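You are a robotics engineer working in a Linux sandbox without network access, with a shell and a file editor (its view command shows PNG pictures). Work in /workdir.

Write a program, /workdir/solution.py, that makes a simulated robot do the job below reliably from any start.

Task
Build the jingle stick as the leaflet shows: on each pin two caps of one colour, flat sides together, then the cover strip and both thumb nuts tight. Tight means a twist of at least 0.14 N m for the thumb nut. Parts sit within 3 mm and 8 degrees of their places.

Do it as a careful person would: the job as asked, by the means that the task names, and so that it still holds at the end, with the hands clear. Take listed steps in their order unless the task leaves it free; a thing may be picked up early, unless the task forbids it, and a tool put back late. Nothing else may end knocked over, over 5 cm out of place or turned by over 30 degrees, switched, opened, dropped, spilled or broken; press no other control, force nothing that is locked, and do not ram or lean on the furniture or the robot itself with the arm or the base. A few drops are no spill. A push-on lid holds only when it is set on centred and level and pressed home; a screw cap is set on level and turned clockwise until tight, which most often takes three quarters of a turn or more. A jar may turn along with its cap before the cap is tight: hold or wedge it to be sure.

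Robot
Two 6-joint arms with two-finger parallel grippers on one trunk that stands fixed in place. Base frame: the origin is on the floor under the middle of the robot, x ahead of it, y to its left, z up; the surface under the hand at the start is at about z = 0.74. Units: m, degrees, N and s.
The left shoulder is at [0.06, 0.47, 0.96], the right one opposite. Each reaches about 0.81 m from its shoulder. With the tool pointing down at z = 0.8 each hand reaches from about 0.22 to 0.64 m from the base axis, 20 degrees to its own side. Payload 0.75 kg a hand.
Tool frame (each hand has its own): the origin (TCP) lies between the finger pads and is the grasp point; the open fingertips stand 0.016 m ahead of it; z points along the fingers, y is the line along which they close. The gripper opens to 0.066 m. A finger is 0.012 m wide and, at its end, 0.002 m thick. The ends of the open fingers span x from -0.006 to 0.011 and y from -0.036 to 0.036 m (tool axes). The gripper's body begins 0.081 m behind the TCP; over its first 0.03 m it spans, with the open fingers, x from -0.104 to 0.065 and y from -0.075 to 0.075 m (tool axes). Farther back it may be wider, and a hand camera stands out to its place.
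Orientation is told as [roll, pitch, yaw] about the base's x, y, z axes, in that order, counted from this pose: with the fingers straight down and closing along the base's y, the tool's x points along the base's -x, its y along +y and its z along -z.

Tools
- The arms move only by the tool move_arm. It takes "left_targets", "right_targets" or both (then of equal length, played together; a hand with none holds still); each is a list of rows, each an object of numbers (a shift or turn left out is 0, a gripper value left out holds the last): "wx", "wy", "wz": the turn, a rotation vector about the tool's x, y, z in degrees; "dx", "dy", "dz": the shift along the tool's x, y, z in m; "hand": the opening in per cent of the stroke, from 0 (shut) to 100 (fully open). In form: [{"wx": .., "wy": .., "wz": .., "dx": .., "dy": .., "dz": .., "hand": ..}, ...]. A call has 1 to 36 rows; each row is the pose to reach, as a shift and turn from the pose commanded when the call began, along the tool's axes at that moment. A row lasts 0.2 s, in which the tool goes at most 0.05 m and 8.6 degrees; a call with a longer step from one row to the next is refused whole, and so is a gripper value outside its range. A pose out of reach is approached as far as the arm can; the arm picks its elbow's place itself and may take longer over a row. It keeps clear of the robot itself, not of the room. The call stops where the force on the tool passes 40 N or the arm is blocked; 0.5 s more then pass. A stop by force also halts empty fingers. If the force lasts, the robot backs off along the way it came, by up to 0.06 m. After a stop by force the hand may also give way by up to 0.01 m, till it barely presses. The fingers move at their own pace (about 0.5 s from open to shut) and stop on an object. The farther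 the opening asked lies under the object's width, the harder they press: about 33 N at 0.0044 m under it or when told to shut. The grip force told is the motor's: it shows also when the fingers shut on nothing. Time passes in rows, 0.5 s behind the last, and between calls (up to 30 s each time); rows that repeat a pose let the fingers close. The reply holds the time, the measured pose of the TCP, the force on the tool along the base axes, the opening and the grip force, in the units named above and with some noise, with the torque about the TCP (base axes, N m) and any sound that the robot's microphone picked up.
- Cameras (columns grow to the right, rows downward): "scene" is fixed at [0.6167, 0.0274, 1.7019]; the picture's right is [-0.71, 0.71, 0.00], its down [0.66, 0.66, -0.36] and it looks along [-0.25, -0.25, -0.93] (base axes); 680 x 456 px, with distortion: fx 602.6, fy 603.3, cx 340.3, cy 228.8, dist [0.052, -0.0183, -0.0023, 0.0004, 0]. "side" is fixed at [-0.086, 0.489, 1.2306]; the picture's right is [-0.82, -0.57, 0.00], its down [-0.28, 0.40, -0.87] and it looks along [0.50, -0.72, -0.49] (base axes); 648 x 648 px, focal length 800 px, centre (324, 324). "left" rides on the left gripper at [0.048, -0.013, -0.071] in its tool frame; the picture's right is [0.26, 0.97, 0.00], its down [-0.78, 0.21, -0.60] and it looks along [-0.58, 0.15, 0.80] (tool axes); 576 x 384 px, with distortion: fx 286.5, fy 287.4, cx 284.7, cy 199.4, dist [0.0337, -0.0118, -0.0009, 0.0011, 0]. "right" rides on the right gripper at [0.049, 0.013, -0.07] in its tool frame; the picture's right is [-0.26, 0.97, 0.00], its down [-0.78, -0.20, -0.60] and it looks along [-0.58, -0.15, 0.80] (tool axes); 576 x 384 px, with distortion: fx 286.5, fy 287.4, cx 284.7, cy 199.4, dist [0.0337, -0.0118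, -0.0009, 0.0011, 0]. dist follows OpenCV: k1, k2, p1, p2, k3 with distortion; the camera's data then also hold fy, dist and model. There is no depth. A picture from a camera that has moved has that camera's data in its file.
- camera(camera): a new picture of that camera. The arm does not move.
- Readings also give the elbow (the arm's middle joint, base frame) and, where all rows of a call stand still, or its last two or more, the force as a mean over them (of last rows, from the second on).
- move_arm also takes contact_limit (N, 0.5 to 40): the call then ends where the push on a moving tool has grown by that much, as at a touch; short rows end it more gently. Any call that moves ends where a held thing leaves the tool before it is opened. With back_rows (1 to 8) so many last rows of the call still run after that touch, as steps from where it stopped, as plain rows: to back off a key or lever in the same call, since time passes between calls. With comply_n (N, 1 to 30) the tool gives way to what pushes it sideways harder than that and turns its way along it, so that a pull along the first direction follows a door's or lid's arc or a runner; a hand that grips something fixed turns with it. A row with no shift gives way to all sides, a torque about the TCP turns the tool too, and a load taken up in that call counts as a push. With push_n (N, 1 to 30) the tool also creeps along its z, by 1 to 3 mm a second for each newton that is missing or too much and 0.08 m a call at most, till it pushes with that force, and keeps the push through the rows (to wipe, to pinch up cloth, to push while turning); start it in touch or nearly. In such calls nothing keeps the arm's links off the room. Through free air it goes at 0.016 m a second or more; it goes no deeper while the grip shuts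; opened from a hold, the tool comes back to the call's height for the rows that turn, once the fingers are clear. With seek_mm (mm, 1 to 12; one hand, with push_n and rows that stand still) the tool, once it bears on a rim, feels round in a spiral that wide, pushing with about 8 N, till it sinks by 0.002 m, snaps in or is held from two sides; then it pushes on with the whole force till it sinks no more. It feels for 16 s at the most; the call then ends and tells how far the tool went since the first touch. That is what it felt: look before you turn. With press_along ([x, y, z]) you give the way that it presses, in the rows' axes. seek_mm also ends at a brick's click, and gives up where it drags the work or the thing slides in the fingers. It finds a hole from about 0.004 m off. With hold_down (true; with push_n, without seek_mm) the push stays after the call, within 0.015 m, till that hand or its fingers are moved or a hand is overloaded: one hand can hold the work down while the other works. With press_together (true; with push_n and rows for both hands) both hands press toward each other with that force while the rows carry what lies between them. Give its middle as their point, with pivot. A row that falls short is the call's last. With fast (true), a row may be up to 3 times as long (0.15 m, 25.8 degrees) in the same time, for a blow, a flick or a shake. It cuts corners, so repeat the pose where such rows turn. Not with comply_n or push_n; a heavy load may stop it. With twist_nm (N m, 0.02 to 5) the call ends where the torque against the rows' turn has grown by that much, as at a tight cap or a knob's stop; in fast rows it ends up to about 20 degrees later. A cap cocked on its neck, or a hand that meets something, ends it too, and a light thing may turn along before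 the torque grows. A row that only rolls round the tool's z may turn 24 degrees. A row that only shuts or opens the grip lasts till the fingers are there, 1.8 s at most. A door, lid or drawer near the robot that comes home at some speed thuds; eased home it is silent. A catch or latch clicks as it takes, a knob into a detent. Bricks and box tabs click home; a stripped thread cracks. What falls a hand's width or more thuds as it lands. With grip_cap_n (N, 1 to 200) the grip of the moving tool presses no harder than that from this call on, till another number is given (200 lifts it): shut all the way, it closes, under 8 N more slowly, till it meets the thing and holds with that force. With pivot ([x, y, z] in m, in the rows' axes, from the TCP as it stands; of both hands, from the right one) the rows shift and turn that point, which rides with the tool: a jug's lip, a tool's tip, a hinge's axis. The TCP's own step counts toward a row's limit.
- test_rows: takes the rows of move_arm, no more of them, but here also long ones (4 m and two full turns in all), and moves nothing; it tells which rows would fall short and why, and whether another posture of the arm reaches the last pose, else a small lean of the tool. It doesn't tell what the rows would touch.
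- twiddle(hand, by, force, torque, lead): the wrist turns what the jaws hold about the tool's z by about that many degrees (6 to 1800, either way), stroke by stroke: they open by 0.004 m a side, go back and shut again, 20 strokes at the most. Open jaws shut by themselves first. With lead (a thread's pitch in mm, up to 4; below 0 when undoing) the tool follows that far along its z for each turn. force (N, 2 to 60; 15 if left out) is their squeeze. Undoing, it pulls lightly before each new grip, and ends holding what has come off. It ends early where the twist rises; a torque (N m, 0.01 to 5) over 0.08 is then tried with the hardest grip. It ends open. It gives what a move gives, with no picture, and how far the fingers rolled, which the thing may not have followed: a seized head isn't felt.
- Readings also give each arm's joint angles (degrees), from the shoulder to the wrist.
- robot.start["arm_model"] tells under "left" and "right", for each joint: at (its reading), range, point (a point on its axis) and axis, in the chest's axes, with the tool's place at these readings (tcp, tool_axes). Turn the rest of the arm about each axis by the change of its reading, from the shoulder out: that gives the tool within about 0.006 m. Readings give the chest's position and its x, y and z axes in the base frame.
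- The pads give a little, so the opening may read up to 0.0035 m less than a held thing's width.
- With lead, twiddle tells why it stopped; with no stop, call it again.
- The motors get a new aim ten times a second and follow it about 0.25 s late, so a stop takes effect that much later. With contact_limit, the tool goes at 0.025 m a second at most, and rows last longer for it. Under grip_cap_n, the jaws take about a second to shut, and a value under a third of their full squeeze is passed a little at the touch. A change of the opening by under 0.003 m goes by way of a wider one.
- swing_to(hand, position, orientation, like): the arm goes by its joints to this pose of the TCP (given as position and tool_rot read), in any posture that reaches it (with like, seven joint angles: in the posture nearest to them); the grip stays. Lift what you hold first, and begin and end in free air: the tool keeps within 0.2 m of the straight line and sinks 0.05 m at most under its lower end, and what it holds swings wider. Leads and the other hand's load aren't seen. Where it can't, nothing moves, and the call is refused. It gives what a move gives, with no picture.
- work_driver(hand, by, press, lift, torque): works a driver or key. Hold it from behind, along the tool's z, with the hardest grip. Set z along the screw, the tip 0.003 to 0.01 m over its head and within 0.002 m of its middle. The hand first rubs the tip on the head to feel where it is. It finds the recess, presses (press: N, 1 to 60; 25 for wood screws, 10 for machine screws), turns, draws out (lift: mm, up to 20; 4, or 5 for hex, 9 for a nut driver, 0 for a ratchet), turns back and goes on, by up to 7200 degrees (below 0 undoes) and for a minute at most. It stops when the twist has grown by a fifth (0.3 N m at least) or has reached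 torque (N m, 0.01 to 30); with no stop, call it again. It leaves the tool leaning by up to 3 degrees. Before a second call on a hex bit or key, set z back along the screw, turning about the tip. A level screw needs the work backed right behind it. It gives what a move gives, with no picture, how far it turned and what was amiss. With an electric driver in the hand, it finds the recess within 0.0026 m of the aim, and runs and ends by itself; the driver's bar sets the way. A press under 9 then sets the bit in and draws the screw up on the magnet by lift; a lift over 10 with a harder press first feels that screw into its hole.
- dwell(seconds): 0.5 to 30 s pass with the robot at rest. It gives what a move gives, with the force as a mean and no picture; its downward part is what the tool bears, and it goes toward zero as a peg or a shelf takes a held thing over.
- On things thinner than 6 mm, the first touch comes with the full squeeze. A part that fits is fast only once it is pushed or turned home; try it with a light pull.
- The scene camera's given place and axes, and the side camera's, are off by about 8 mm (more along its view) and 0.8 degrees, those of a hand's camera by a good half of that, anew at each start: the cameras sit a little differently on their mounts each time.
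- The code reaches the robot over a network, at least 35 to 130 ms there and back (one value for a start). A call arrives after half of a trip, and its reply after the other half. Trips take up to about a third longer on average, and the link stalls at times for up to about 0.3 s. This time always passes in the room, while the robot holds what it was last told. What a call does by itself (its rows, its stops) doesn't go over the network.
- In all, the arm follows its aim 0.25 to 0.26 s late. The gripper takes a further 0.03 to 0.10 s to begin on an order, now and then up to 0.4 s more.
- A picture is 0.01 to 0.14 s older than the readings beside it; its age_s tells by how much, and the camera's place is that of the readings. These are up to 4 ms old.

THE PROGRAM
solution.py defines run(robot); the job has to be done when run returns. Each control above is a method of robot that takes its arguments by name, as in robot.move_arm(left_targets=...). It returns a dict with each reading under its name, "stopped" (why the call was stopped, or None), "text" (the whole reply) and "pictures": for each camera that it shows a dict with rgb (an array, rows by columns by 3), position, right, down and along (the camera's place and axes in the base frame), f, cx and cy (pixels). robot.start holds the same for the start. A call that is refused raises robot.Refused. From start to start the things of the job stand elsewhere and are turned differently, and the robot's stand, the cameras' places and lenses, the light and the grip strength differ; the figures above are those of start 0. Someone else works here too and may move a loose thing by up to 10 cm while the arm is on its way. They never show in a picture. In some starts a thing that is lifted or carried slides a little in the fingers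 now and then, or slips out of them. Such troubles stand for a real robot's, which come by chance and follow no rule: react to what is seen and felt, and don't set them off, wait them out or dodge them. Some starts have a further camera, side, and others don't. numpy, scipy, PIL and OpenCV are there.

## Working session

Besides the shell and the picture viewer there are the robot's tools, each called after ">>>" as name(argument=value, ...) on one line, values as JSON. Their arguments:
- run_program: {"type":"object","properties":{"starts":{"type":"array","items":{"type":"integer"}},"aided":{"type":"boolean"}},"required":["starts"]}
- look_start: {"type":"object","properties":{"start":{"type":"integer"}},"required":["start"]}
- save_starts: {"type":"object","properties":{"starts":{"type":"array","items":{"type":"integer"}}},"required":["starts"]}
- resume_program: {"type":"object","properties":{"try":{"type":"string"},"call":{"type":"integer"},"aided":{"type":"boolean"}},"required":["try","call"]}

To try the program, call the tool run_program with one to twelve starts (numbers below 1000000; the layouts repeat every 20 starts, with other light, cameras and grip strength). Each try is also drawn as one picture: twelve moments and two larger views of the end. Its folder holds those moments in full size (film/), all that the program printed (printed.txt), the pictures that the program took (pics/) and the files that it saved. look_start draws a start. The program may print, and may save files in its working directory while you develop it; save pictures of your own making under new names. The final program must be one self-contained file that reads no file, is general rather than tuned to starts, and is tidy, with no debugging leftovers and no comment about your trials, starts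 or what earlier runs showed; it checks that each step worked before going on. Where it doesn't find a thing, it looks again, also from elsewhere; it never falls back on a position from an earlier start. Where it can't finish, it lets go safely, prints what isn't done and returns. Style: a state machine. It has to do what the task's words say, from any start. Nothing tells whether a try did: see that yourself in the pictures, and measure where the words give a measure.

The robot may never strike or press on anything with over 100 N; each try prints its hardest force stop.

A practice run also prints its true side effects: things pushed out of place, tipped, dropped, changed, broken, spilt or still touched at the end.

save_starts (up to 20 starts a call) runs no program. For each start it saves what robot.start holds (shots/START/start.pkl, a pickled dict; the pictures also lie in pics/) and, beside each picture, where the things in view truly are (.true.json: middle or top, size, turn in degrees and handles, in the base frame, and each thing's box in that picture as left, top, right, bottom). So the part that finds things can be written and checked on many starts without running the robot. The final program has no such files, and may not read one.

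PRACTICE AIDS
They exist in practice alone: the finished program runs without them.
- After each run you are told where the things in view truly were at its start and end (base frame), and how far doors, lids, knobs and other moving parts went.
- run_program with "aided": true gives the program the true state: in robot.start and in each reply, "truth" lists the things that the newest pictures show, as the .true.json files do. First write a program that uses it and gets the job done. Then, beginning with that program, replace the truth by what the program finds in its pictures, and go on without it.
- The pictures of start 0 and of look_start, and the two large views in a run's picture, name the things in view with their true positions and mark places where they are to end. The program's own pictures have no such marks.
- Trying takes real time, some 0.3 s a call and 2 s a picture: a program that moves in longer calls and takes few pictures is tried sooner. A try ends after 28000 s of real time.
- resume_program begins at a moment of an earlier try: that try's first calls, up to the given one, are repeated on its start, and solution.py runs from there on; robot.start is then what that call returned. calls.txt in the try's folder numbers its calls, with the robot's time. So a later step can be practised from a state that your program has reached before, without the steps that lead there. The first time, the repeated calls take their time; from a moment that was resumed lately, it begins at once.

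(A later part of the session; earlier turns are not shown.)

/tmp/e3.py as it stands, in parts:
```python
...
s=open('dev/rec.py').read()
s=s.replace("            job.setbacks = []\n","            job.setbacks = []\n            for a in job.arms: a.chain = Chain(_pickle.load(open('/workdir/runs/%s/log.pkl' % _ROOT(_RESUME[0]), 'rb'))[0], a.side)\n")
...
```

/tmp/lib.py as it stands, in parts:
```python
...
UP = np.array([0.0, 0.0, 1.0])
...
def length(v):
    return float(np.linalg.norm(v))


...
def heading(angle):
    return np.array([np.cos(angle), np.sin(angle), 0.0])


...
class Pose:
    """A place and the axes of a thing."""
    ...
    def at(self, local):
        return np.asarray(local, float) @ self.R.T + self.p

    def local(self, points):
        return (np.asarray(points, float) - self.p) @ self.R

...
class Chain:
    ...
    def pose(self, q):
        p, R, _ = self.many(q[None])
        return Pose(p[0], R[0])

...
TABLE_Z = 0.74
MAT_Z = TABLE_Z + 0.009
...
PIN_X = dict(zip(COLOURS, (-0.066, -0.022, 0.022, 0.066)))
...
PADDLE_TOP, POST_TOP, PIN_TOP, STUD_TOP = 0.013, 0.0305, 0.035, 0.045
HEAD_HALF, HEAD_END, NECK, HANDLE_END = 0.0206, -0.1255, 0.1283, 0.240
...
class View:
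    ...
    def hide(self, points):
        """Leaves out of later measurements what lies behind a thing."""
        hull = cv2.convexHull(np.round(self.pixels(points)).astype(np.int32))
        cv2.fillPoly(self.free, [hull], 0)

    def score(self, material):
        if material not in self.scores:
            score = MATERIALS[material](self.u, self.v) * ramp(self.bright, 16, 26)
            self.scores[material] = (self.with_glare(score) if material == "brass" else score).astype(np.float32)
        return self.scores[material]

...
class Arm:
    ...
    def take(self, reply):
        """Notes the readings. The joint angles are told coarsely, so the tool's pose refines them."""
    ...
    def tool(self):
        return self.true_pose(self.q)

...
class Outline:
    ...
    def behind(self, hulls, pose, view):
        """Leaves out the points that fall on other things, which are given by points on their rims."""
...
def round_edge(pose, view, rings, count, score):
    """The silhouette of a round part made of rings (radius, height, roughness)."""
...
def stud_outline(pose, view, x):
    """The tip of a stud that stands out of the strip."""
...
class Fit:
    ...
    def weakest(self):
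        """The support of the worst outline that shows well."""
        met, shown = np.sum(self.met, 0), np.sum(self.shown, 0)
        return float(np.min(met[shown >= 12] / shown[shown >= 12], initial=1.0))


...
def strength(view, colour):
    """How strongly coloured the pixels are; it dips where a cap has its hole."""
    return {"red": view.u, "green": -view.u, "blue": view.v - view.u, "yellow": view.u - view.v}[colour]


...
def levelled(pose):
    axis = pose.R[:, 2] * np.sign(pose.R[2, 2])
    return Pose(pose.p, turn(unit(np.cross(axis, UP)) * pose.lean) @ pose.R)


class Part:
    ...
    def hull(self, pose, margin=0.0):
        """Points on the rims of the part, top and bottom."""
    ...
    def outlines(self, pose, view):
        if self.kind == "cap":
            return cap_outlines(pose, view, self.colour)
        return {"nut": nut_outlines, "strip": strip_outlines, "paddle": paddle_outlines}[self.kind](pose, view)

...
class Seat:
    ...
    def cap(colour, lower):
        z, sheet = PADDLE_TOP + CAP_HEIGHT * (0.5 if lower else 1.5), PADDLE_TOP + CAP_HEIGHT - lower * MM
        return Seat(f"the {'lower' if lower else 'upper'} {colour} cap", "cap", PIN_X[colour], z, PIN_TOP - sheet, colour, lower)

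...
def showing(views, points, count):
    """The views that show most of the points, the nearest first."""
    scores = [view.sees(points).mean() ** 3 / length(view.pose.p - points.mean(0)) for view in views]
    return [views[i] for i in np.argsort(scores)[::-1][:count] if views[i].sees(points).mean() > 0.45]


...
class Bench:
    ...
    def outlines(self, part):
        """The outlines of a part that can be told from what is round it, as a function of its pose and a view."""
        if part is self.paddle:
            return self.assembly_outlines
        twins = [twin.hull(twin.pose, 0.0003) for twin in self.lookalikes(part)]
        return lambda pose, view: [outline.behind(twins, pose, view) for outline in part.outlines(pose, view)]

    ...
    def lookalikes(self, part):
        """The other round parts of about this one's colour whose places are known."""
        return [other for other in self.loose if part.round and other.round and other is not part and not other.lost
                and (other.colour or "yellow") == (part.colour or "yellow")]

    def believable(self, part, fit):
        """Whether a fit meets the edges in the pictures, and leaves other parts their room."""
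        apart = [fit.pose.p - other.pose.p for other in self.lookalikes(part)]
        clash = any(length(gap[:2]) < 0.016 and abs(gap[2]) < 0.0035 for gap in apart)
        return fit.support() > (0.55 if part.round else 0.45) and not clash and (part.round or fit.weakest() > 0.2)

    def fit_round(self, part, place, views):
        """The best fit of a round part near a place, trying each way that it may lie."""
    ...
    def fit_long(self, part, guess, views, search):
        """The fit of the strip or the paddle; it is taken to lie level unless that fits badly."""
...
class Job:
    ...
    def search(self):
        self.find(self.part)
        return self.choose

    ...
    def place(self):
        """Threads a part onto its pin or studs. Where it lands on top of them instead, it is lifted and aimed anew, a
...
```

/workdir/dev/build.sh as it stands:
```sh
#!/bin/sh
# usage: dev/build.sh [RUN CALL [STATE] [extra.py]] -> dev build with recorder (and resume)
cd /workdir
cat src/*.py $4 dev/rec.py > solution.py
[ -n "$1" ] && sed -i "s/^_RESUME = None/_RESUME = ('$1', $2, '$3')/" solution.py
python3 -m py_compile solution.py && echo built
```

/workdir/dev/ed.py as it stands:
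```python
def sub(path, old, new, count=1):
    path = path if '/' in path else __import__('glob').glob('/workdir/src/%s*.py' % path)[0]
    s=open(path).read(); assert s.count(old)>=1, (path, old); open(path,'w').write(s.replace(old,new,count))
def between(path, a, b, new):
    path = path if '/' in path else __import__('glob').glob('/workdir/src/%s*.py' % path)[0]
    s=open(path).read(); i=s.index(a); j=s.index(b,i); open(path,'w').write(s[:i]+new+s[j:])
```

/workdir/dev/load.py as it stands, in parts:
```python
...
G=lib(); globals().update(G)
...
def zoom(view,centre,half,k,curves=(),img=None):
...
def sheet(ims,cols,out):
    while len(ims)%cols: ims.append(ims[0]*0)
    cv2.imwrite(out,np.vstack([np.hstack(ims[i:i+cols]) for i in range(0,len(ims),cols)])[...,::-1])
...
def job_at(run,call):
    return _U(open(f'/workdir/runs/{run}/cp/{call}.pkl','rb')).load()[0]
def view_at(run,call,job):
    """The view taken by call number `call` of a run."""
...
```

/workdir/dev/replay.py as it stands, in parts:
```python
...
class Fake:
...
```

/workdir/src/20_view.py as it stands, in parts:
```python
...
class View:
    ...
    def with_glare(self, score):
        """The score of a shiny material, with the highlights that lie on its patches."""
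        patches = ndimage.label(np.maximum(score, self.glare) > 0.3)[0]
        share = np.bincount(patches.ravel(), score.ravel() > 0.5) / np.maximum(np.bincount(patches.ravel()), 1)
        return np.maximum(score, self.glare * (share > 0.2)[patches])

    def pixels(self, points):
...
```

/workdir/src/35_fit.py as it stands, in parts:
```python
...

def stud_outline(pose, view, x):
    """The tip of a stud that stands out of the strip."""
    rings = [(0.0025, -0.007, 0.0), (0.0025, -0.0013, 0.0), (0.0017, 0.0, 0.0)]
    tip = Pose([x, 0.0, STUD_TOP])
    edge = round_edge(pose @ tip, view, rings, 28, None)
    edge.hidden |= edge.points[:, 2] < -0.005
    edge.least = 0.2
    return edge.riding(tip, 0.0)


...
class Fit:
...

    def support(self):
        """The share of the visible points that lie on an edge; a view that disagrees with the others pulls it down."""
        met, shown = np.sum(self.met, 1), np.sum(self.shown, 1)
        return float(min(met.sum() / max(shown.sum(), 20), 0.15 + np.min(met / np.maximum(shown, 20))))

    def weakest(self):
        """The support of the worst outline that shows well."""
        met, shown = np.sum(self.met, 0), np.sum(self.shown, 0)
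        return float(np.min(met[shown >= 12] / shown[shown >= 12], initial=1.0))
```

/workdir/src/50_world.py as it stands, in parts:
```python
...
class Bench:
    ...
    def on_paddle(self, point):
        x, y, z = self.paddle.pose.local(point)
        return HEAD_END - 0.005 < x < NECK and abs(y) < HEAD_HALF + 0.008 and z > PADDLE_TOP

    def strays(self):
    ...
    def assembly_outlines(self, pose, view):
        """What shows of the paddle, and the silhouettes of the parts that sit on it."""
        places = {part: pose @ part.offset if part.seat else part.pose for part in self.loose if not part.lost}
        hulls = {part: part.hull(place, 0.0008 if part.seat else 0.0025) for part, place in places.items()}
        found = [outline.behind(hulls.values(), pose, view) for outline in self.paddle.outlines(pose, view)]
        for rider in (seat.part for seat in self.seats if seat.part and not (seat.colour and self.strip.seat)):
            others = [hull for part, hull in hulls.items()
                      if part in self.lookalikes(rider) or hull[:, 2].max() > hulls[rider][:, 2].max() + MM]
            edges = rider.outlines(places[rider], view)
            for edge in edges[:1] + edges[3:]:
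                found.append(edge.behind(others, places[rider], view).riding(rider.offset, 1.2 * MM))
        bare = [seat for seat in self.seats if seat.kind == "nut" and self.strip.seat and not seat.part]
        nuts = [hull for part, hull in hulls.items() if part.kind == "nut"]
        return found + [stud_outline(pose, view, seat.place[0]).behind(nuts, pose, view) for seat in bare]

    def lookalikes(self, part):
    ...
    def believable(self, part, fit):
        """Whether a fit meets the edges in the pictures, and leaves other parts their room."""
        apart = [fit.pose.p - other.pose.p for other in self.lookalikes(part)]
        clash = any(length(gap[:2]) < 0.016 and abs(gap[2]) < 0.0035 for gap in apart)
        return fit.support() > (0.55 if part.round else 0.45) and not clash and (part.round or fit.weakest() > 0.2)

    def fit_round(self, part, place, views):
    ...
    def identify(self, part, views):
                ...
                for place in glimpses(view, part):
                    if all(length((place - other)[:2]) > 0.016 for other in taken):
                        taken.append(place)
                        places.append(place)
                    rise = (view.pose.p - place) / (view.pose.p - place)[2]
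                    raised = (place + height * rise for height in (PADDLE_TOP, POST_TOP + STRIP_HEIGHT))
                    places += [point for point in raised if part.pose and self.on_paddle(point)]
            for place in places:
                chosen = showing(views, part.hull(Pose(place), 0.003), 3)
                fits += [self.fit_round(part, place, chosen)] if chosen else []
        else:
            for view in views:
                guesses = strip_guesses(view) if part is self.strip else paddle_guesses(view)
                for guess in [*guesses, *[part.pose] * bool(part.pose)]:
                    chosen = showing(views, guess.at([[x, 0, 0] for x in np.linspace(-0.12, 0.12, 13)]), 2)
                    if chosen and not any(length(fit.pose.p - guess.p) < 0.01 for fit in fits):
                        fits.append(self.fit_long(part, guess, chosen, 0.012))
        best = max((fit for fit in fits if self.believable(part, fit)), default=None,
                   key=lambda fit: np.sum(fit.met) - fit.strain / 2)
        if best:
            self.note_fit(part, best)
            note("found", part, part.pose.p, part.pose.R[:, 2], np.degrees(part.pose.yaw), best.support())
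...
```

```bash
cd /workdir; cp -r src src_v6; cat > /tmp/e1.py <<'EOF'
from ed import *
sub('20','''        """The score of a shiny material, with the highlights that lie on its patches."""
        patches = ndimage.label(np.maximum(score, self.glare) > 0.3)[0]
        share = np.bincount(patches.ravel(), score.ravel() > 0.5) / np.maximum(np.bincount(patches.ravel()), 1)
        return np.maximum(score, self.glare * (share > 0.2)[patches])
''','''        """The score of brass, with the highlights that lie on its patches or are small and yellowish themselves."""
        patches = ndimage.label(np.maximum(score, self.glare) > 0.3)[0]
        area = np.maximum(np.bincount(patches.ravel()), 1)
        brassy, yellowish = (np.bincount(patches.ravel(), kind.ravel()) / area for kind in (score > 0.5, self.v < -0.1))
        return np.maximum(score, self.glare * ((brassy > 0.2) | (yellowish > 0.7) & (area < 4000))[patches])
''')
sub('35','''def stud_outline(pose, view, x):
    """The tip of a stud that stands out of the strip."""
    rings = [(0.0025, -0.007, 0.0), (0.0025, -0.0013, 0.0), (0.0017, 0.0, 0.0)]
    tip = Pose([x, 0.0, STUD_TOP])
    edge = round_edge(pose @ tip, view, rings, 28, None)
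''','''def tip_outline(pose, view, seat):
    """The chamfered tip of the stud or pin that stands in a seat."""
    top, radius, chamfer = (STUD_TOP, 0.0025, 0.0013) if seat.kind == "nut" else (PIN_TOP, 0.0014, 0.0018)
    rings = [(radius, -0.007, 0.0), (radius, -chamfer, 0.0), (radius - 0.0007, 0.0, 0.0)]
    tip = Pose([seat.place[0], 0.0, top])
    edge = round_edge(pose @ tip, view, rings, 28, None)
''')
sub('35','''    def weakest(self):
        """The support of the worst outline that shows well."""
        met, shown = np.sum(self.met, 0), np.sum(self.shown, 0)
''','''    def weakest(self, count):
        """The support of the worst that shows well among the first few outlines."""
        met, shown = np.sum(self.met, 0)[:count], np.sum(self.shown, 0)[:count]
''')
sub('50','''        bare = [seat for seat in self.seats if seat.kind == "nut" and self.strip.seat and not seat.part]
        nuts = [hull for part, hull in hulls.items() if part.kind == "nut"]
        return found + [stud_outline(pose, view, seat.place[0]).behind(nuts, pose, view) for seat in bare]
''','''        if self.strip.seat:
            bare = [seat for seat in self.seats if not seat.part]
        else:
            bare = [seat for seat in self.seats if seat.colour and seat.flat_up and seat.part]
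        covers = [hull for part, hull in hulls.items() if part.kind == "nut" or not part.seat]
        return found + [tip_outline(pose, view, seat).behind(covers, pose, view) for seat in bare]
''')
sub('50','''        """Whether a fit meets the edges in the pictures, and leaves other parts their room."""
        apart = [fit.pose.p - other.pose.p for other in self.lookalikes(part)]
        clash = any(length(gap[:2]) < 0.016 and abs(gap[2]) < 0.0035 for gap in apart)
        return fit.support() > (0.55 if part.round else 0.45) and not clash and (part.round or fit.weakest() > 0.2)
''','''        """Whether a fit meets the edges in the pictures, leaves other parts their room, and is not just a yellow dot."""
        if not part.round:
            return fit.support() > 0.45 and fit.weakest(7) > 0.2
        apart = [fit.pose.p - other.pose.p for other in self.lookalikes(part)]
        if part.kind == "nut" and not (self.paddle.lost or self.strip.seat):
            apart.append((fit.pose.p - self.paddle.pose.at([PIN_X["yellow"], 0.0, 0.0])) * [1, 1, 0])
        clash = any(length(gap[:2]) < 0.016 and abs(gap[2]) < 0.0035 for gap in apart)
        return fit.support() > 0.55 and not clash and fit.pose.p[2] > TABLE_Z - 0.003
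''')
sub('50','''        x, y, z = self.paddle.pose.local(point)
        return HEAD_END - 0.005 < x < NECK and abs(y) < HEAD_HALF + 0.008 and z > PADDLE_TOP
''','''        x, y, _ = self.paddle.pose.local(point)
        return HEAD_END - 0.005 < x < NECK and abs(y) < HEAD_HALF + 0.006
''')
sub('50','''                chosen = showing(views, part.hull(Pose(place), 0.003), 3)
                fits += [self.fit_round(part, place, chosen)] if chosen else []
''','''                chosen = showing(views, part.hull(Pose(place), 0.003), 3)
                fits += [self.fit_round(part, place, chosen)] if chosen else []
                if len(chosen) == 3 and not self.believable(part, fits[-1]):
                    del chosen[np.argmin(fits[-1].shares())]
                    fits.append(self.fit_round(part, place, chosen))
''')
sub('35','''    def support(self):
        """The share of the visible points that lie on an edge; a view that disagrees with the others pulls it down."""
        met, shown = np.sum(self.met, 1), np.sum(self.shown, 1)
        return float(min(met.sum() / max(shown.sum(), 20), 0.15 + np.min(met / np.maximum(shown, 20))))
''','''    def shares(self):
        """For each view, the share of the visible points that lie on an edge."""
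        return np.sum(self.met, 1) / np.maximum(np.sum(self.shown, 1), 20)

    def support(self):
        """That share over all views; one that disagrees with the others pulls it down."""
        return float(min(np.sum(self.met) / max(np.sum(self.shown), 20), 0.15 + self.shares().min()))
''')
EOF
PYTHONPATH=dev python /tmp/e1.py; cat > dev/t7.py <<'EOF'
"""zoom on target pins in flank views: t7.py RUN.."""
import sys,os,re; sys.path.insert(0,'/workdir/dev')
from load import *
G['note']=lambda *a:None
np.set_printoptions(precision=1,suppress=True,linewidth=200)
ims=[]
for run in sys.argv[1:]:
    tr=open(f'/workdir/runs/{run}/trace.txt').read().splitlines()
    cams=[int(l.split()[0]) for l in open(f'/workdir/runs/{run}/calls.txt').read().splitlines() if l.endswith('camera')]
    for i,l in enumerate(tr):
        if '== place' not in l or 'upper' not in l: continue
        c0=int(l.split()[0]); cs=[c for c in cams if c>c0][:2]
        job=job_at(run,c0); b=job.bench; seat=job.seat
        views=[view_at(run,c,job) for c in cs]
        for v in views: v.hide(job.part.hull(v.tool@job.held,0.002))
        F=b.fit_long(b.paddle,b.paddle.pose,views,0.006)
        old=next(m for m in tr[i:] if 'measure paddle' in m); old=np.array(re.search(r'\[(.*?)\]',old).group(1).split(),float)
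        n=sum(1 for s in b.seats if s.colour and s.flat_up and s.part)
        print(run[-2:],c0,seat.name,(F.pose.p-old)*1e3,(F.pose.p-b.paddle.pose.p)*1e3,np.sum(F.met,0)[-n:],np.sum(F.shown,0)[-n:],F.error[:3]*1e4)
        tip=F.pose.at([seat.place[0],0,PIN_TOP])
        for v in views: ims.append(zoom(v,tip-0.004*UP,0.009,200,[F.pose.at(tip_outline(F.pose,v,seat).points)]))
sheet(ims,8,'/workdir/v/a.png')
EOF
dev/build.sh; python dev/t7.py 032_start31 032_start32 032_start21 032_start23
```

```text
built
31 122 the upper blue cap [-0.1  0.   0.2] [ 0.4 -0.3  1.2] [13.] [19.] [0.8 0.9 2. ]
31 263 the upper yellow cap [-0.  -0.2 -0.1] [ 0.4 -0.2 -0.1] [ 0. 10.  0.  0.] [ 0. 15.  0.  0.] [0.4 1.4 2.2]
31 316 the upper green cap [ 0.  -0.6  0.5] [ 0.3  0.6 -0. ] [ 0.  0. 29.  0.] [ 4.  0. 34.  0.] [0.3 1.  1.7]
31 356 the upper green cap [ 0.1 -0.3 -0.1] [ 0.   0.7 -0.1] [ 0.  0. 15.  0.] [ 0.  0. 15.  0.] [0.4 1.3 2.2]
31 409 the upper green cap [-0.  -0.8  0.5] [-1.1 -1.3  1. ] [ 0.  0. 21.  0.] [ 0.  0. 30.  0.] [0.3 0.9 1.9]
31 437 the upper red cap [-0.   0.8 -0.3] [-0.4  2.3 -0.6] [10.  6.  0. 16.] [34. 34.  0. 34.] [0.3 1.4 1.4]
32 124 the upper blue cap [-0.  -0.1  0. ] [ 0.3  1.4 -3.1] [9.] [17.] [0.9 1.3 2.1]
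32 252 the upper yellow cap [-0.   0.6 -0.3] [-0.4 -0.7 -0.2] [ 0. 14.  8.  0.] [ 0. 17.  8.  0.] [0.4 0.8 1.4]
32 307 the upper green cap [-0.  -0.2 -0. ] [-0.3  0.6  1.5] [ 0.  0. 35.  0.] [ 0.  0. 35.  0.] [0.3 0.9 1.5]
32 340 the upper red cap [ 0.1 -0.7  0.3] [-0.6  1.5 -1. ] [ 1.  2.  0. 27.] [34. 30.  0. 34.] [0.4 1.1 1.3]
32 397 the upper red cap [-0.   0.6  0.2] [-0.5 -0.9  0.2] [ 0.  0.  0. 13.] [ 0.  0.  0. 26.] [0.6 0.9 2.1]
21 121 the upper blue cap [-0.1 -0.   0.1] [ 0.6 -0.   0.4] [27.] [34.] [0.5 0.4 1.2]
21 242 the upper yellow cap [ 0.   0.4 -0.1] [0.3 0.  0.4] [ 5. 34. 30.  0.] [18. 34. 34.  0.] [0.4 0.5 1. ]
21 300 the upper green cap [-0.   0.   0.1] [-0.2 -0.4  0.5] [ 0. 17. 34. 33.] [ 0. 17. 34. 33.] [0.3 0.5 0.9]
21 331 the upper red cap [ 0.  -0.3  0.1] [-0.1  0.6 -0.4] [ 3.  2.  0. 17.] [34. 17.  0. 34.] [0.3 1.3 1.3]
23 156 the upper blue cap [-0.1  0.1  0.1] [-0.   0.1  0. ] [27.] [35.] [0.4 0.3 0.9]
23 272 the upper yellow cap [ 0.1  0.1 -0.2] [ 0.8  0.1 -2.3] [ 7. 21. 11.  0.] [18. 34. 17.  0.] [0.5 0.4 0.9]
23 303 the upper green cap [-0.1 -0.   0.1] [ 0.3  0.3 -0.6] [ 0.  8. 26.  0.] [ 0. 17. 35. 17.] [0.4 0.5 1. ]
23 334 the upper red cap [ 0.2 -0.6 -0.4] [ 0.2 -0.1  1.1] [0. 0. 9. 9.] [ 0.  0. 17. 35.] [0.8 0.6 1.4]
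```

View /workdir/v/a.png

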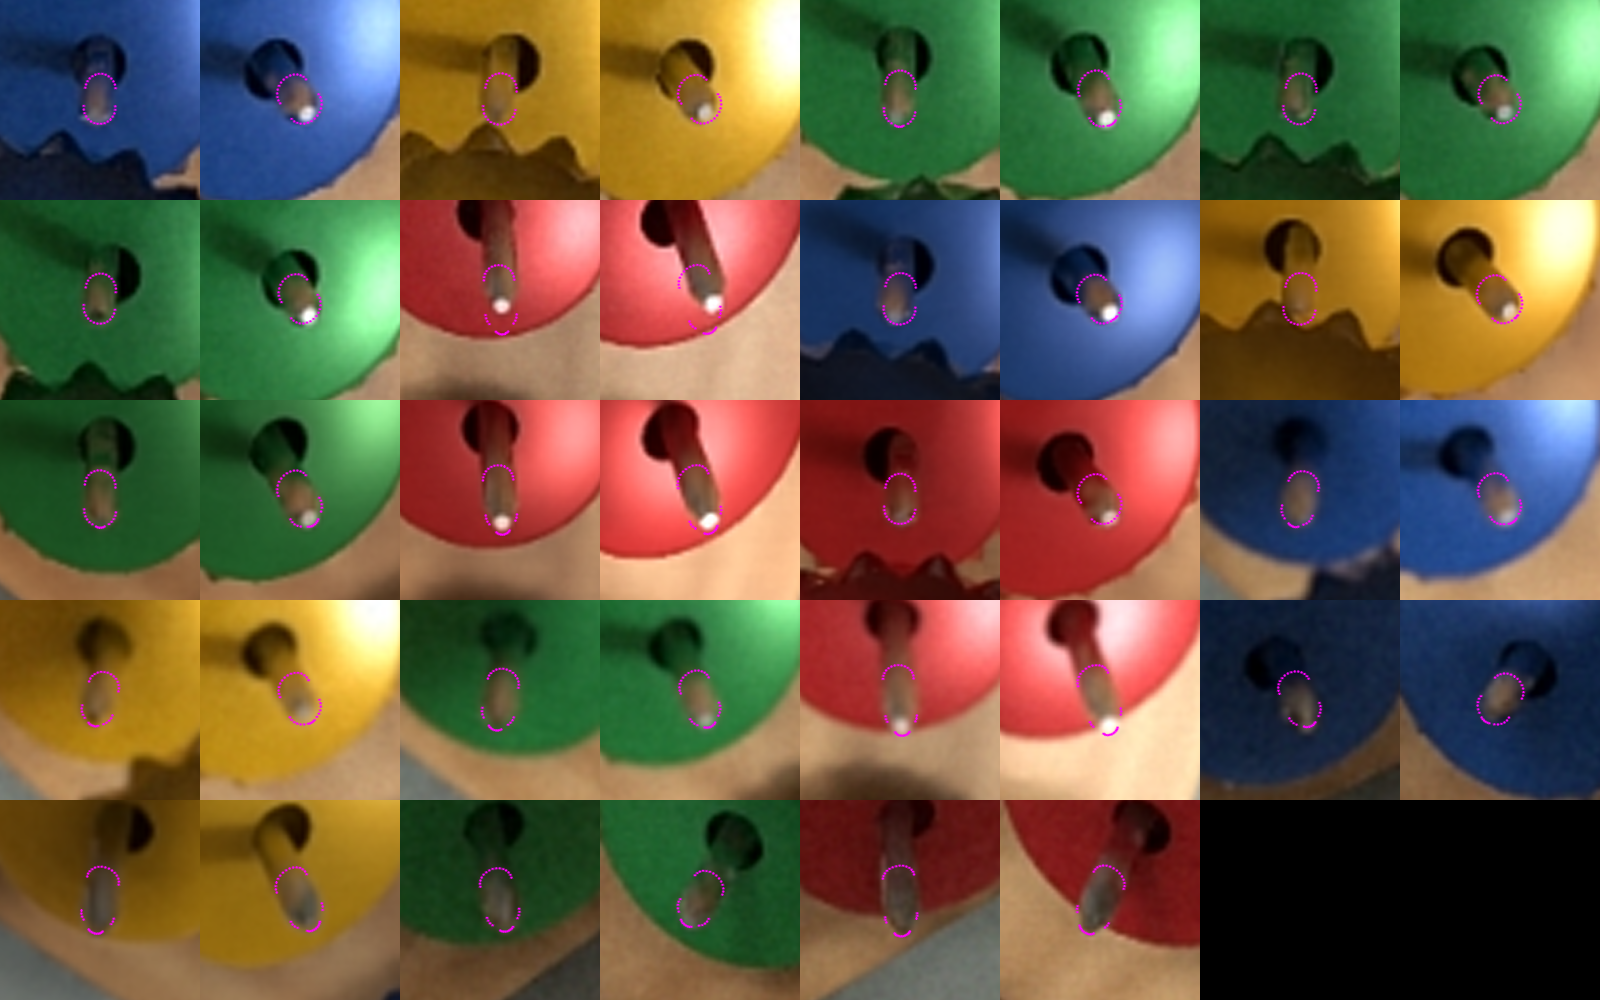

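```bash
cd /workdir; cat > /tmp/e2.py <<'EOF'
from ed import *
sub('35','''    """The chamfered tip of the stud or pin that stands in a seat."""
    top, radius, chamfer = (STUD_TOP, 0.0025, 0.0013) if seat.kind == "nut" else (PIN_TOP, 0.0014, 0.0018)
''','''    """The chamfered tip of a stud that stands out of the strip, or of a pin that stands out of its lower cap."""
    top, radius, chamfer = (PIN_TOP, 0.0014, 0.0018) if seat.colour else (STUD_TOP, 0.0025, 0.0013)
''')
sub('35','''    edge = round_edge(pose @ tip, view, rings, 28, None)
''','''    edge = round_edge(pose @ tip, view, rings, 28, seat.colour and -strength(view, seat.colour))
''')
sub('50','''        if self.strip.seat:
            bare = [seat for seat in self.seats if not seat.part]
        else:
            bare = [seat for seat in self.seats if seat.colour and seat.flat_up and seat.part]
''','''        bearers = {seat.colour for seat in self.seats if seat.part}
        bare = [seat for seat in self.seats if not seat.part and seat.colour in bearers]
''')
EOF
PYTHONPATH=dev python /tmp/e2.py; sed -i 's/n=sum(1 for s in b.seats if s.colour and s.flat_up and s.part)/n=sum(1 for s in b.seats if s.colour and not s.part and any(t.part and t.colour==s.colour for t in b.seats))/' dev/t7.py; dev/build.sh; python dev/t7.py 032_start31 032_start32 032_start21 032_start23
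```

```text
built
31 122 the upper blue cap [-0.1 -0.   0.2] [ 0.4 -0.3  1.2] [18.] [19.] [0.8 0.8 2. ]
31 263 the upper yellow cap [-0.  0. -0.] [ 0.4  0.1 -0.1] [14.  0.  0.] [15.  0.  0.] [0.4 1.3 2.2]
31 316 the upper green cap [ 0.  -0.6  0.5] [0.3 0.6 0. ] [32.  0.] [34.  0.] [0.3 1.  1.8]
31 356 the upper green cap [ 0.1 -0.2 -0.1] [ 0.   0.7 -0.1] [15.  0.] [15.  0.] [0.4 1.3 2.2]
31 409 the upper green cap [-0.  -0.8  0.3] [-1.1 -1.2  0.9] [28.  0.] [30.  0.] [0.3 0.9 1.9]
31 437 the upper red cap [ 0.1 -0.9  0.4] [-0.3  0.6  0.1] [33.] [34.] [0.3 1.  1.3]
32 124 the upper blue cap [-0.  -0.1  0.1] [ 0.2  1.4 -3.1] [14.] [17.] [0.9 1.1 2.1]
32 252 the upper yellow cap [-0.   0.5 -0.2] [-0.4 -0.7 -0.1] [16.  8.  0.] [17.  8.  0.] [0.4 0.8 1.4]
32 307 the upper green cap [-0.  -0.2  0. ] [-0.3  0.6  1.6] [33.  0.] [35.  0.] [0.3 0.9 1.5]
32 340 the upper red cap [ 0.2 -0.9  0.4] [-0.5  1.3 -0.8] [33.] [34.] [0.3 1.  1.3]
32 397 the upper red cap [-0.1  0.7  0.2] [-0.5 -0.9  0.2] [19.] [25.] [0.6 0.9 2.1]
21 121 the upper blue cap [-0.1 -0.   0.2] [ 0.6 -0.   0.4] [31.] [34.] [0.5 0.4 1.2]
21 242 the upper yellow cap [-0.   0.4  0.1] [0.2 0.  0.6] [34. 28.  0.] [34. 34.  0.] [0.4 0.5 1.1]
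21 300 the upper green cap [-0.  -0.   0.1] [-0.2 -0.5  0.5] [34. 31.] [34. 32.] [0.3 0.5 1. ]
21 331 the upper red cap [ 0.  -0.3  0.1] [-0.1  0.6 -0.4] [10.] [34.] [0.3 1.4 1.4]
23 156 the upper blue cap [-0.1  0.1  0.1] [-0.   0.1  0.1] [27.] [35.] [0.4 0.3 0.9]
23 272 the upper yellow cap [ 0.1  0.1 -0.2] [ 0.8  0.  -2.2] [34. 17.  0.] [34. 17.  0.] [0.5 0.4 0.9]
23 303 the upper green cap [-0.  -0.2 -0.1] [ 0.3  0.1 -0.7] [35.  0.] [35. 17.] [0.4 0.7 1. ]
23 334 the upper red cap [ 0.1 -0.1 -0.1] [0.2 0.4 1.4] [8.] [34.] [0.8 1.  1.5]
```

View /workdir/v/a.png

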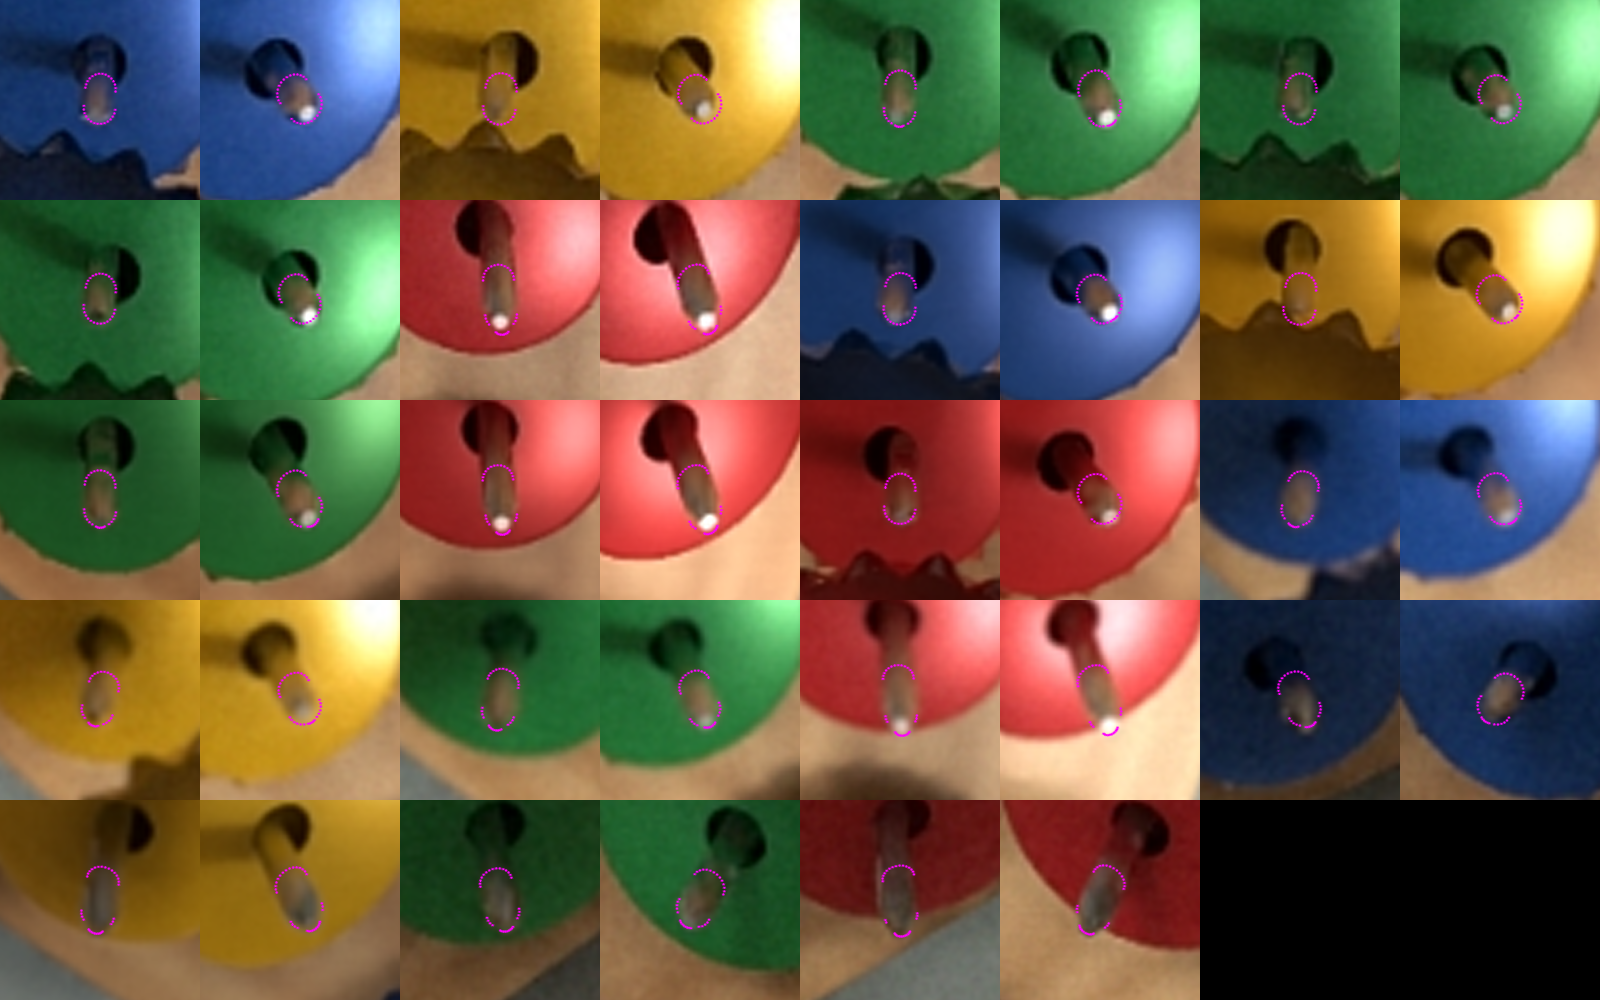

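```bash
cd /workdir; cat > dev/t9.py <<'EOF'
"""aim vs truth at hover, and path during thread"""
import sys,os,re,pickle; sys.path.insert(0,'/workdir/dev')
from load import *
G['note']=lambda *a:None
np.set_printoptions(precision=1,suppress=True,linewidth=200)
for run in sys.argv[1:]:
    tr=open(f'/workdir/runs/{run}/trace.txt').read().splitlines()
    cams=[int(l.split()[0]) for l in open(f'/workdir/runs/{run}/calls.txt').read().splitlines() if l.endswith('camera')]
    log=Fake('/workdir/runs/'+run).log
    for i,l in enumerate(tr):
        if '== place' not in l or 'cap' not in l: continue
        c0=int(l.split()[0]); cs=[c for c in cams if c>c0][:4]
        job=job_at(run,c0); b=job.bench; seat=job.seat; arm=job.arm
        th=next((m for m in tr[i:] if ' thread ' in m),None)
        if not th or int(th.split()[0])!=cs[3]-1: continue
        views=[view_at(run,c,job) for c in cs[:3]]
        for v in views: v.hide(job.part.hull(v.tool@job.held,0.002))
        F=b.fit_long(b.paddle,b.paddle.pose,views[:2],0.006); pin=levelled(F.pose).at([seat.place[0],0,PIN_TOP])
        m=[m for m in tr[i:] if m.startswith(f'{cs[2]} in hand')][0]; held=np.array(re.search(r'\[(.*?)\]',m).group(1).split(),float)/1e3
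        cap=views[2].tool.at(held); T=log[cs[2]-1][2]['truth']
        caps=[np.array(t['centre']) for t in T if t['name'].startswith(seat.colour)]; tc=min(caps,key=lambda c:length(c-cap))
        tp=[t for t in T if 'paddle' in t['name']]
        if not tp: continue
        tp=tp[0]; yaw=F.pose.yaw; tpin=np.array(tp['centre'])-heading(yaw)*((HANDLE_END+HEAD_END)/2-seat.place[0]); tpin[2]=MAT_Z+PIN_TOP
        X=np.array([views[2].tool.R[:,0],views[2].tool.R[:,1],UP])
        path=[]
        for c in range(cs[2]+1,cs[3]):
            arm.take(log[c-1][2]); path.append(X@(arm.tool.at(held)-pin)*1e3)
        tilt=[m for m in tr[i:] if m.startswith(f'{cs[3]} in hand')]; tilt=re.findall(r'\[(.*?)\]',tilt[0])[2] if tilt else ''
        print(run[-2:],c0,arm.side[0],seat.name[4:15],'err',X@((cap-pin)-(tc-tpin))*1e3,'path',*path[-3:],'tilt',tilt.split()[1:2])
EOF
python dev/t9.py 032_start31 032_start32 032_start21 032_start23
```

```text
31 89 l lower blue  err [-0.1  0.6 -2. ] path [-2.6  0.8  3.8] [ 1.3 -1.2 -6.5] [ 1.5 -0.7 -8.1] tilt ['-0.64']
31 122 r upper blue  err [-0.8 -0.6 -1.3] path [-1.2  0.4  7.6] [-3.1 -0.6  7.9] [ 0.7 -0.4 -2.9] tilt ['0.10']
31 155 l lower yello err [ 0.2  0.9 -0.8] path [-2.4  1.4  3.3] [ 1.8 -0.1 -4.5] [ 3.5 -1.1 -7.7] tilt ['-0.82']
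31 188 r lower green err [ 0.3 -0.8 -1.7] path [-0.2 -0.8  5.5] [-1.8 -0.4  1.7] [ 2.1 -0.5 -7.2] tilt ['0.05']
31 235 r lower red c err [-0.4 -0.4 -1.1] path [-1.7  0.4  4.8] [-2.2 -2.9  2.1] [ 4.4  2.3 -7.7] tilt ['-0.38']
31 263 r upper yello err [ 0.3 -1.1 -1.9] path [-0.2 -0.1 10.4] [-2.8 -0.1  7.3] [ 1.6 -0.4 -2.7] tilt ['-0.25']
31 316 r upper green err [ 0.3 -0.6  0.4] path [-3.  -0.7  2.3] [-4.1 -1.1  0.2] [-4.5 -1.1 -1.9] tilt ['27.6']
31 356 r upper green err [ 0.7 -0.6  0.6] path [-3.  -0.1  7.7] [-2.6  0.2  2.7] [ 0.   0.2 -4.8] tilt ['27.7']
31 409 r upper green err [-0.7 -0.1 -1.7] path [-1.8  0.4  9.8] [-3.5  0.1  6.8] [ 1.   1.3 -3.6] tilt ['-0.23']
31 437 r upper red c err [-0.5  0.2 -0.6] path [-3.3  0.6  9.2] [-4.3 -2.8  6.8] [ 1.4  1.8 -2.9] tilt ['-2.00']
32 91 l lower blue  err [-1.   1.2 -0.8] path [-2.4  0.6  3. ] [ 1.3 -1.1 -6.2] [ 2.  -1.3 -9.6] tilt ['0.19']
32 124 r upper blue  err [ 0.3 -0.4  0.5] path [-1.4 -0.7  6.9] [ 1.3  0.3 -0.5] [ 2.5  0.4 -2.7] tilt ['-0.49']
32 156 l lower yello err [ 0.8  0.2 -1.9] path [-2.1 -0.9  4.8] [-2.1  1.4  2.8] [ 4.2 -1.3 -8.1] tilt ['-1.53']
32 188 r lower green err [-1.3 -0.5 -1.7] path [-2.9  0.1  4.8] [-2.4  0.4  1.1] [ 1.3  0.6 -8.1] tilt ['0.21']
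32 219 r lower red c err [-0.6 -0.2 -1.8] path [-1.  -1.   5.2] [-2.6 -1.1  2. ] [ 1.8 -0.6 -6.8] tilt ['0.10']
32 252 r upper yello err [-0.4  0.2 -1.4] path [-3.1 -1.3  7.8] [-1.5  0.1  7.5] [ 1.7  0.2 -1.9] tilt ['-0.18']
32 307 r upper green err [ 0.2 -0.6 -0.9] path [-4.4 -0.9  8.1] [ 2.6  0.3 -1.5] [ 3.  -0.6 -3.3] tilt ['1.28']
32 340 r upper red c err [-0.2  0.   0.5] path [-2.7 -1.5  2.5] [-3.4 -0.8 -0.5] [-0.6  0.7 -4.9] tilt ['34.6']
32 397 r upper red c err [-1.6  0.  -1.3] path [-0.2 -0.   9. ] [-3.3 -1.2  7.5] [ 1.8 -0.5 -4. ] tilt ['0.26']
21 90 l lower blue  err [ 0.3  0.5 -1.2] path [-1.9 -0.7  6.7] [-1.8  0.7  1.9] [ 2.5 -0.7 -7.2] tilt ['-0.49']
21 121 r upper blue  err [ 0.4  1.  -0.2] path [-2.4 -0.5  7.3] [ 1.7 -0.6 -1.6] [ 3.2  0.1 -3.1] tilt ['0.36']
21 152 l lower yello err [ 0.1  0.2 -1.4] path [-2.1 -0.   1.8] [-1.8  0.4  1.9] [ 2.9 -0.8 -8.1] tilt ['-0.82']
21 183 r lower green err [-0.6 -0.2 -1.6] path [-1.9 -0.1  2.1] [-3.1 -0.4  2.1] [ 0.4  0.1 -8.5] tilt ['0.10']
21 213 r lower red c err [-1.1  0.3 -1.9] path [-2.9  0.   1.9] [ 0.4 -0.3 -5.4] [ 1.6  0.1 -8.1] tilt ['0.78']
21 242 r upper yello err [-0.3  0.2 -2.3] path [ 0.8 -0.9  9.2] [-2.4 -0.2  6.6] [ 1.5 -0.6 -2.8] tilt ['-0.21']
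21 300 r upper green err [-0.3  0.5 -0.4] path [-2.3 -1.1 10.4] [-4.3  0.2  9.1] [ 2.3  0.2 -2.7] tilt ['0.18']
21 331 r upper red c err [-1.3 -0.5 -3.1] path [-1.4  0.4  8.1] [-3.8 -2.2  7.3] [ 1.5  0.4 -3.8] tilt ['-0.35']
23 127 l lower blue  err [-0.8  0.4 -2.2] path [-0.9  0.3  1.8] [-1.7 -0.1  2.1] [ 0.9  0.7 -8.2] tilt ['-0.56']
23 156 l upper blue  err [-0.  -0.2 -1.3] path [-0.3  0.6 10.9] [-3.1 -0.6  8.2] [ 1.3 -0.5 -2.3] tilt ['0.42']
23 184 l lower yello err [-0.2  0.3 -1.4] path [ 0.9 -0.4  3.8] [-2.4  0.4  4.1] [ 1.3 -0.5 -8.6] tilt ['0.22']
23 214 r lower green err [-0.5  0.6 -1.9] path [-0.9 -0.5  2.6] [-2.2  0.5  2.6] [ 1.9  0.5 -6.9] tilt ['0.30']
23 243 r lower red c err [-0.9  0.1  0. ] path [-0.4  0.4  6.4] [-2.4 -0.2  3.1] [  1.7   0.2 -10.2] tilt ['-0.63']
23 272 r upper yello err [ 0.3  0.7 -0.3] path [-3.7 -0.   8.3] [ 1.2  0.5 -0.5] [ 2.3  0.2 -3.9] tilt ['-0.37']
23 303 l upper green err [ 0.2 -0.   0.2] path [-2.6  0.3  9. ] [ 0.9 -0.3 -0.2] [ 1.6 -0.3 -2.6] tilt ['0.34']
23 334 l upper red c err [ 0.1 -0.2 -2. ] path [ 0.5 -0.4  0.2] [ 0.7 -0.2  0.1] [ 2.7 -0.4 -2.6] tilt ['0.69']
```

```bash
cd /workdir; sed -e "s/\*path\[-3:\]/*path/" -e "s/path.append(X@(arm.tool.at(held)-pin)\*1e3)/path.append(np.r_[X@(arm.tool.at(held)-pin)*1e3,arm.force[2]])/" dev/t9.py > /tmp/t9b.py; python /tmp/t9b.py 032_start31 032_start32 | grep upper; sed -n 1,60p src/30_arm.py | grep -nE "BAND|JUMP|DOUBT|LEARN" ; python - <<'EOF'
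import sys; sys.path.insert(0,'/workdir/dev')
from load import *
np.set_printoptions(precision=2,suppress=True,linewidth=200)
for run,a,b in (('032_start31',362,368),('032_start32',346,352),('032_start31',322,328)):
    log=Fake('/workdir/runs/'+run).log; q=None
    for c in range(a-1,b):
        n,k,r=log[c-1]
        if n!='move_arm': continue
        qq=np.array(r['right_joint angles'])
        if q is not None: print(run,c,len(k['right_targets']),qq-q,r['right_contact_force'])
        q=qq
EOF
```

```text
31 122 r upper blue  err [-0.8 -0.6 -1.3] path [-1.3 -0.7  8.7 -1. ] [-3.5 -1.1  7.6 -0.4] [-1.2  0.4  7.6 -0.9] [-3.1 -0.6  7.9 -0.4] [ 0.7 -0.4 -2.9 -0.2] tilt ['0.10']
31 263 r upper yello err [ 0.3 -1.1 -1.9] path [-0.2 -0.1 10.4  0.4] [-2.8 -0.1  7.3 -0.2] [ 1.6 -0.4 -2.7 -0.1] tilt ['-0.25']
31 316 r upper green err [ 0.3 -0.6  0.4] path [-0.5 -0.1  9.7 -0.4] [-4.8 -1.4  7.2 -1.1] [-3.  -0.7  2.3  6.5] [-4.1 -1.1  0.2  8.9] [-4.5 -1.1 -1.9  8.7] tilt ['27.6']
31 356 r upper green err [ 0.7 -0.6  0.6] path [-0.2 -1.2 10.7  0.7] [-3.4 -1.1  7.8 -0.5] [-3.  -0.1  7.7 -0.9] [-2.6  0.2  2.7  4.4] [ 0.   0.2 -4.8 -0.1] tilt ['27.7']
31 409 r upper green err [-0.7 -0.1 -1.7] path [-1.8  0.4  9.8 -0.4] [-3.5  0.1  6.8 -0.5] [ 1.   1.3 -3.6 -0.3] tilt ['-0.23']
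31 437 r upper red c err [-0.5  0.2 -0.6] path [-3.3  0.6  9.2 -1.4] [-4.3 -2.8  6.8 -2.1] [ 1.4  1.8 -2.9 -0.2] tilt ['-2.00']
32 124 r upper blue  err [ 0.3 -0.4  0.5] path [ 0.  -0.9  9.9 -0.2] [-1.4 -0.7  6.9 -0.5] [ 1.3  0.3 -0.5  1.2] [ 2.5  0.4 -2.7 -0.3] tilt ['-0.49']
32 252 r upper yello err [-0.4  0.2 -1.4] path [-0.5 -2.6 12.5 -0.2] [-3.1 -1.3  7.8 -0.9] [-1.5  0.1  7.5 -0.3] [ 1.7  0.2 -1.9  0.2] tilt ['-0.18']
32 307 r upper green err [ 0.2 -0.6 -0.9] path [-2.1 -0.7  9.6 -1.1] [-4.4 -0.9  8.1 -0.5] [ 2.6  0.3 -1.5 -0.4] [ 3.  -0.6 -3.3 -1.7] tilt ['1.28']
32 340 r upper red c err [-0.2  0.   0.5] path [-3.3  2.2  8.3 -1.5] [-3.3 -2.8  5.7 -3.2] [-2.7 -1.5  2.5  5.6] [-3.4 -0.8 -0.5  1.9] [-0.6  0.7 -4.9  1.7] tilt ['34.6']
32 397 r upper red c err [-1.6  0.  -1.3] path [-0.2 -0.   9.  -1.8] [-3.3 -1.2  7.5 -1.2] [ 1.8 -0.5 -4.  -1.7] tilt ['0.26']
21:    BAND = np.radians([0.33, 0.87, 0.42, 0.07, 0.09, 0.08])
22:    DOUBT = np.radians([0.08, 0.18, 0.25, 0.07, 0.1, 0.1])
23:    JUMP = np.radians([0.0, 0.0, 0.0, 0.5, 0.6, 0.5])
24:    LEARNING = np.array([0.3, 0.6, 0.38, 0.55, 0.32, 0.4])
39:        self.band = self.BAND.copy()
032_start31 363 4 [ 0.1  0.4  0.   0.6 -0.6 -1.6  0.5] [-1.8, -1.6, 0.7]
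032_start31 364 6 [ 0.   0.5  0.   0.   0.1 -1.1  0.1] [1.2, 0.1, -0.5]
032_start31 365 5 [ 0.   0.   0.   0.   0.3  0.1 -0.2] [-0.7, -1.3, -0.9]
032_start31 366 5 [ 0.   0.9  0.  -0.3  0.2 -0.1  0. ] [-1.2, -2.2, 4.4]
032_start31 367 5 [-0.1  1.1  0.   0.   0.1 -0.3  0. ] [2.0, 1.1, -0.1]
032_start32 347 4 [ 0.5  1.   0.  -0.3 -1.5 -0.4  1.7] [-2.1, -2.2, -1.5]
032_start32 348 4 [ 0.   0.5  0.   0.   0.9 -1.6 -1.1] [1.0, 1.3, -3.2]
032_start32 349 5 [ 0.   0.6  0.   0.   0.7  0.  -0.3] [-1.7, 0.6, 5.6]
032_start32 350 5 [ 0.3  0.6  0.  -0.2  0.3 -0.3 -0.1] [-0.8, 1.7, 1.9]
032_start32 351 5 [ 0.   0.7  0.  -0.1 -0.2  0.   0.2] [-1.8, 0.8, 1.7]
032_start31 323 4 [-0.2  0.5  0.   0.7 -0.5 -1.2  0.1] [-0.3, 1.3, -0.4]
032_start31 324 6 [ 0.   0.5  0.   0.   0.1 -1.7  0.1] [0.8, 1.0, -1.1]
032_start31 325 5 [ 0.   0.9  0.  -0.4 -0.1  0.2  0. ] [-1.4, -3.5, 6.5]
032_start31 326 5 [ 0.   0.5  0.  -0.2  0.1 -0.3 -0.1] [-0.7, 0.3, 8.9]
032_start31 327 5 [ 0.1  0.5  0.  -0.2 -0.2 -0.1  0.1] [0.5, 1.3, 8.7]
```

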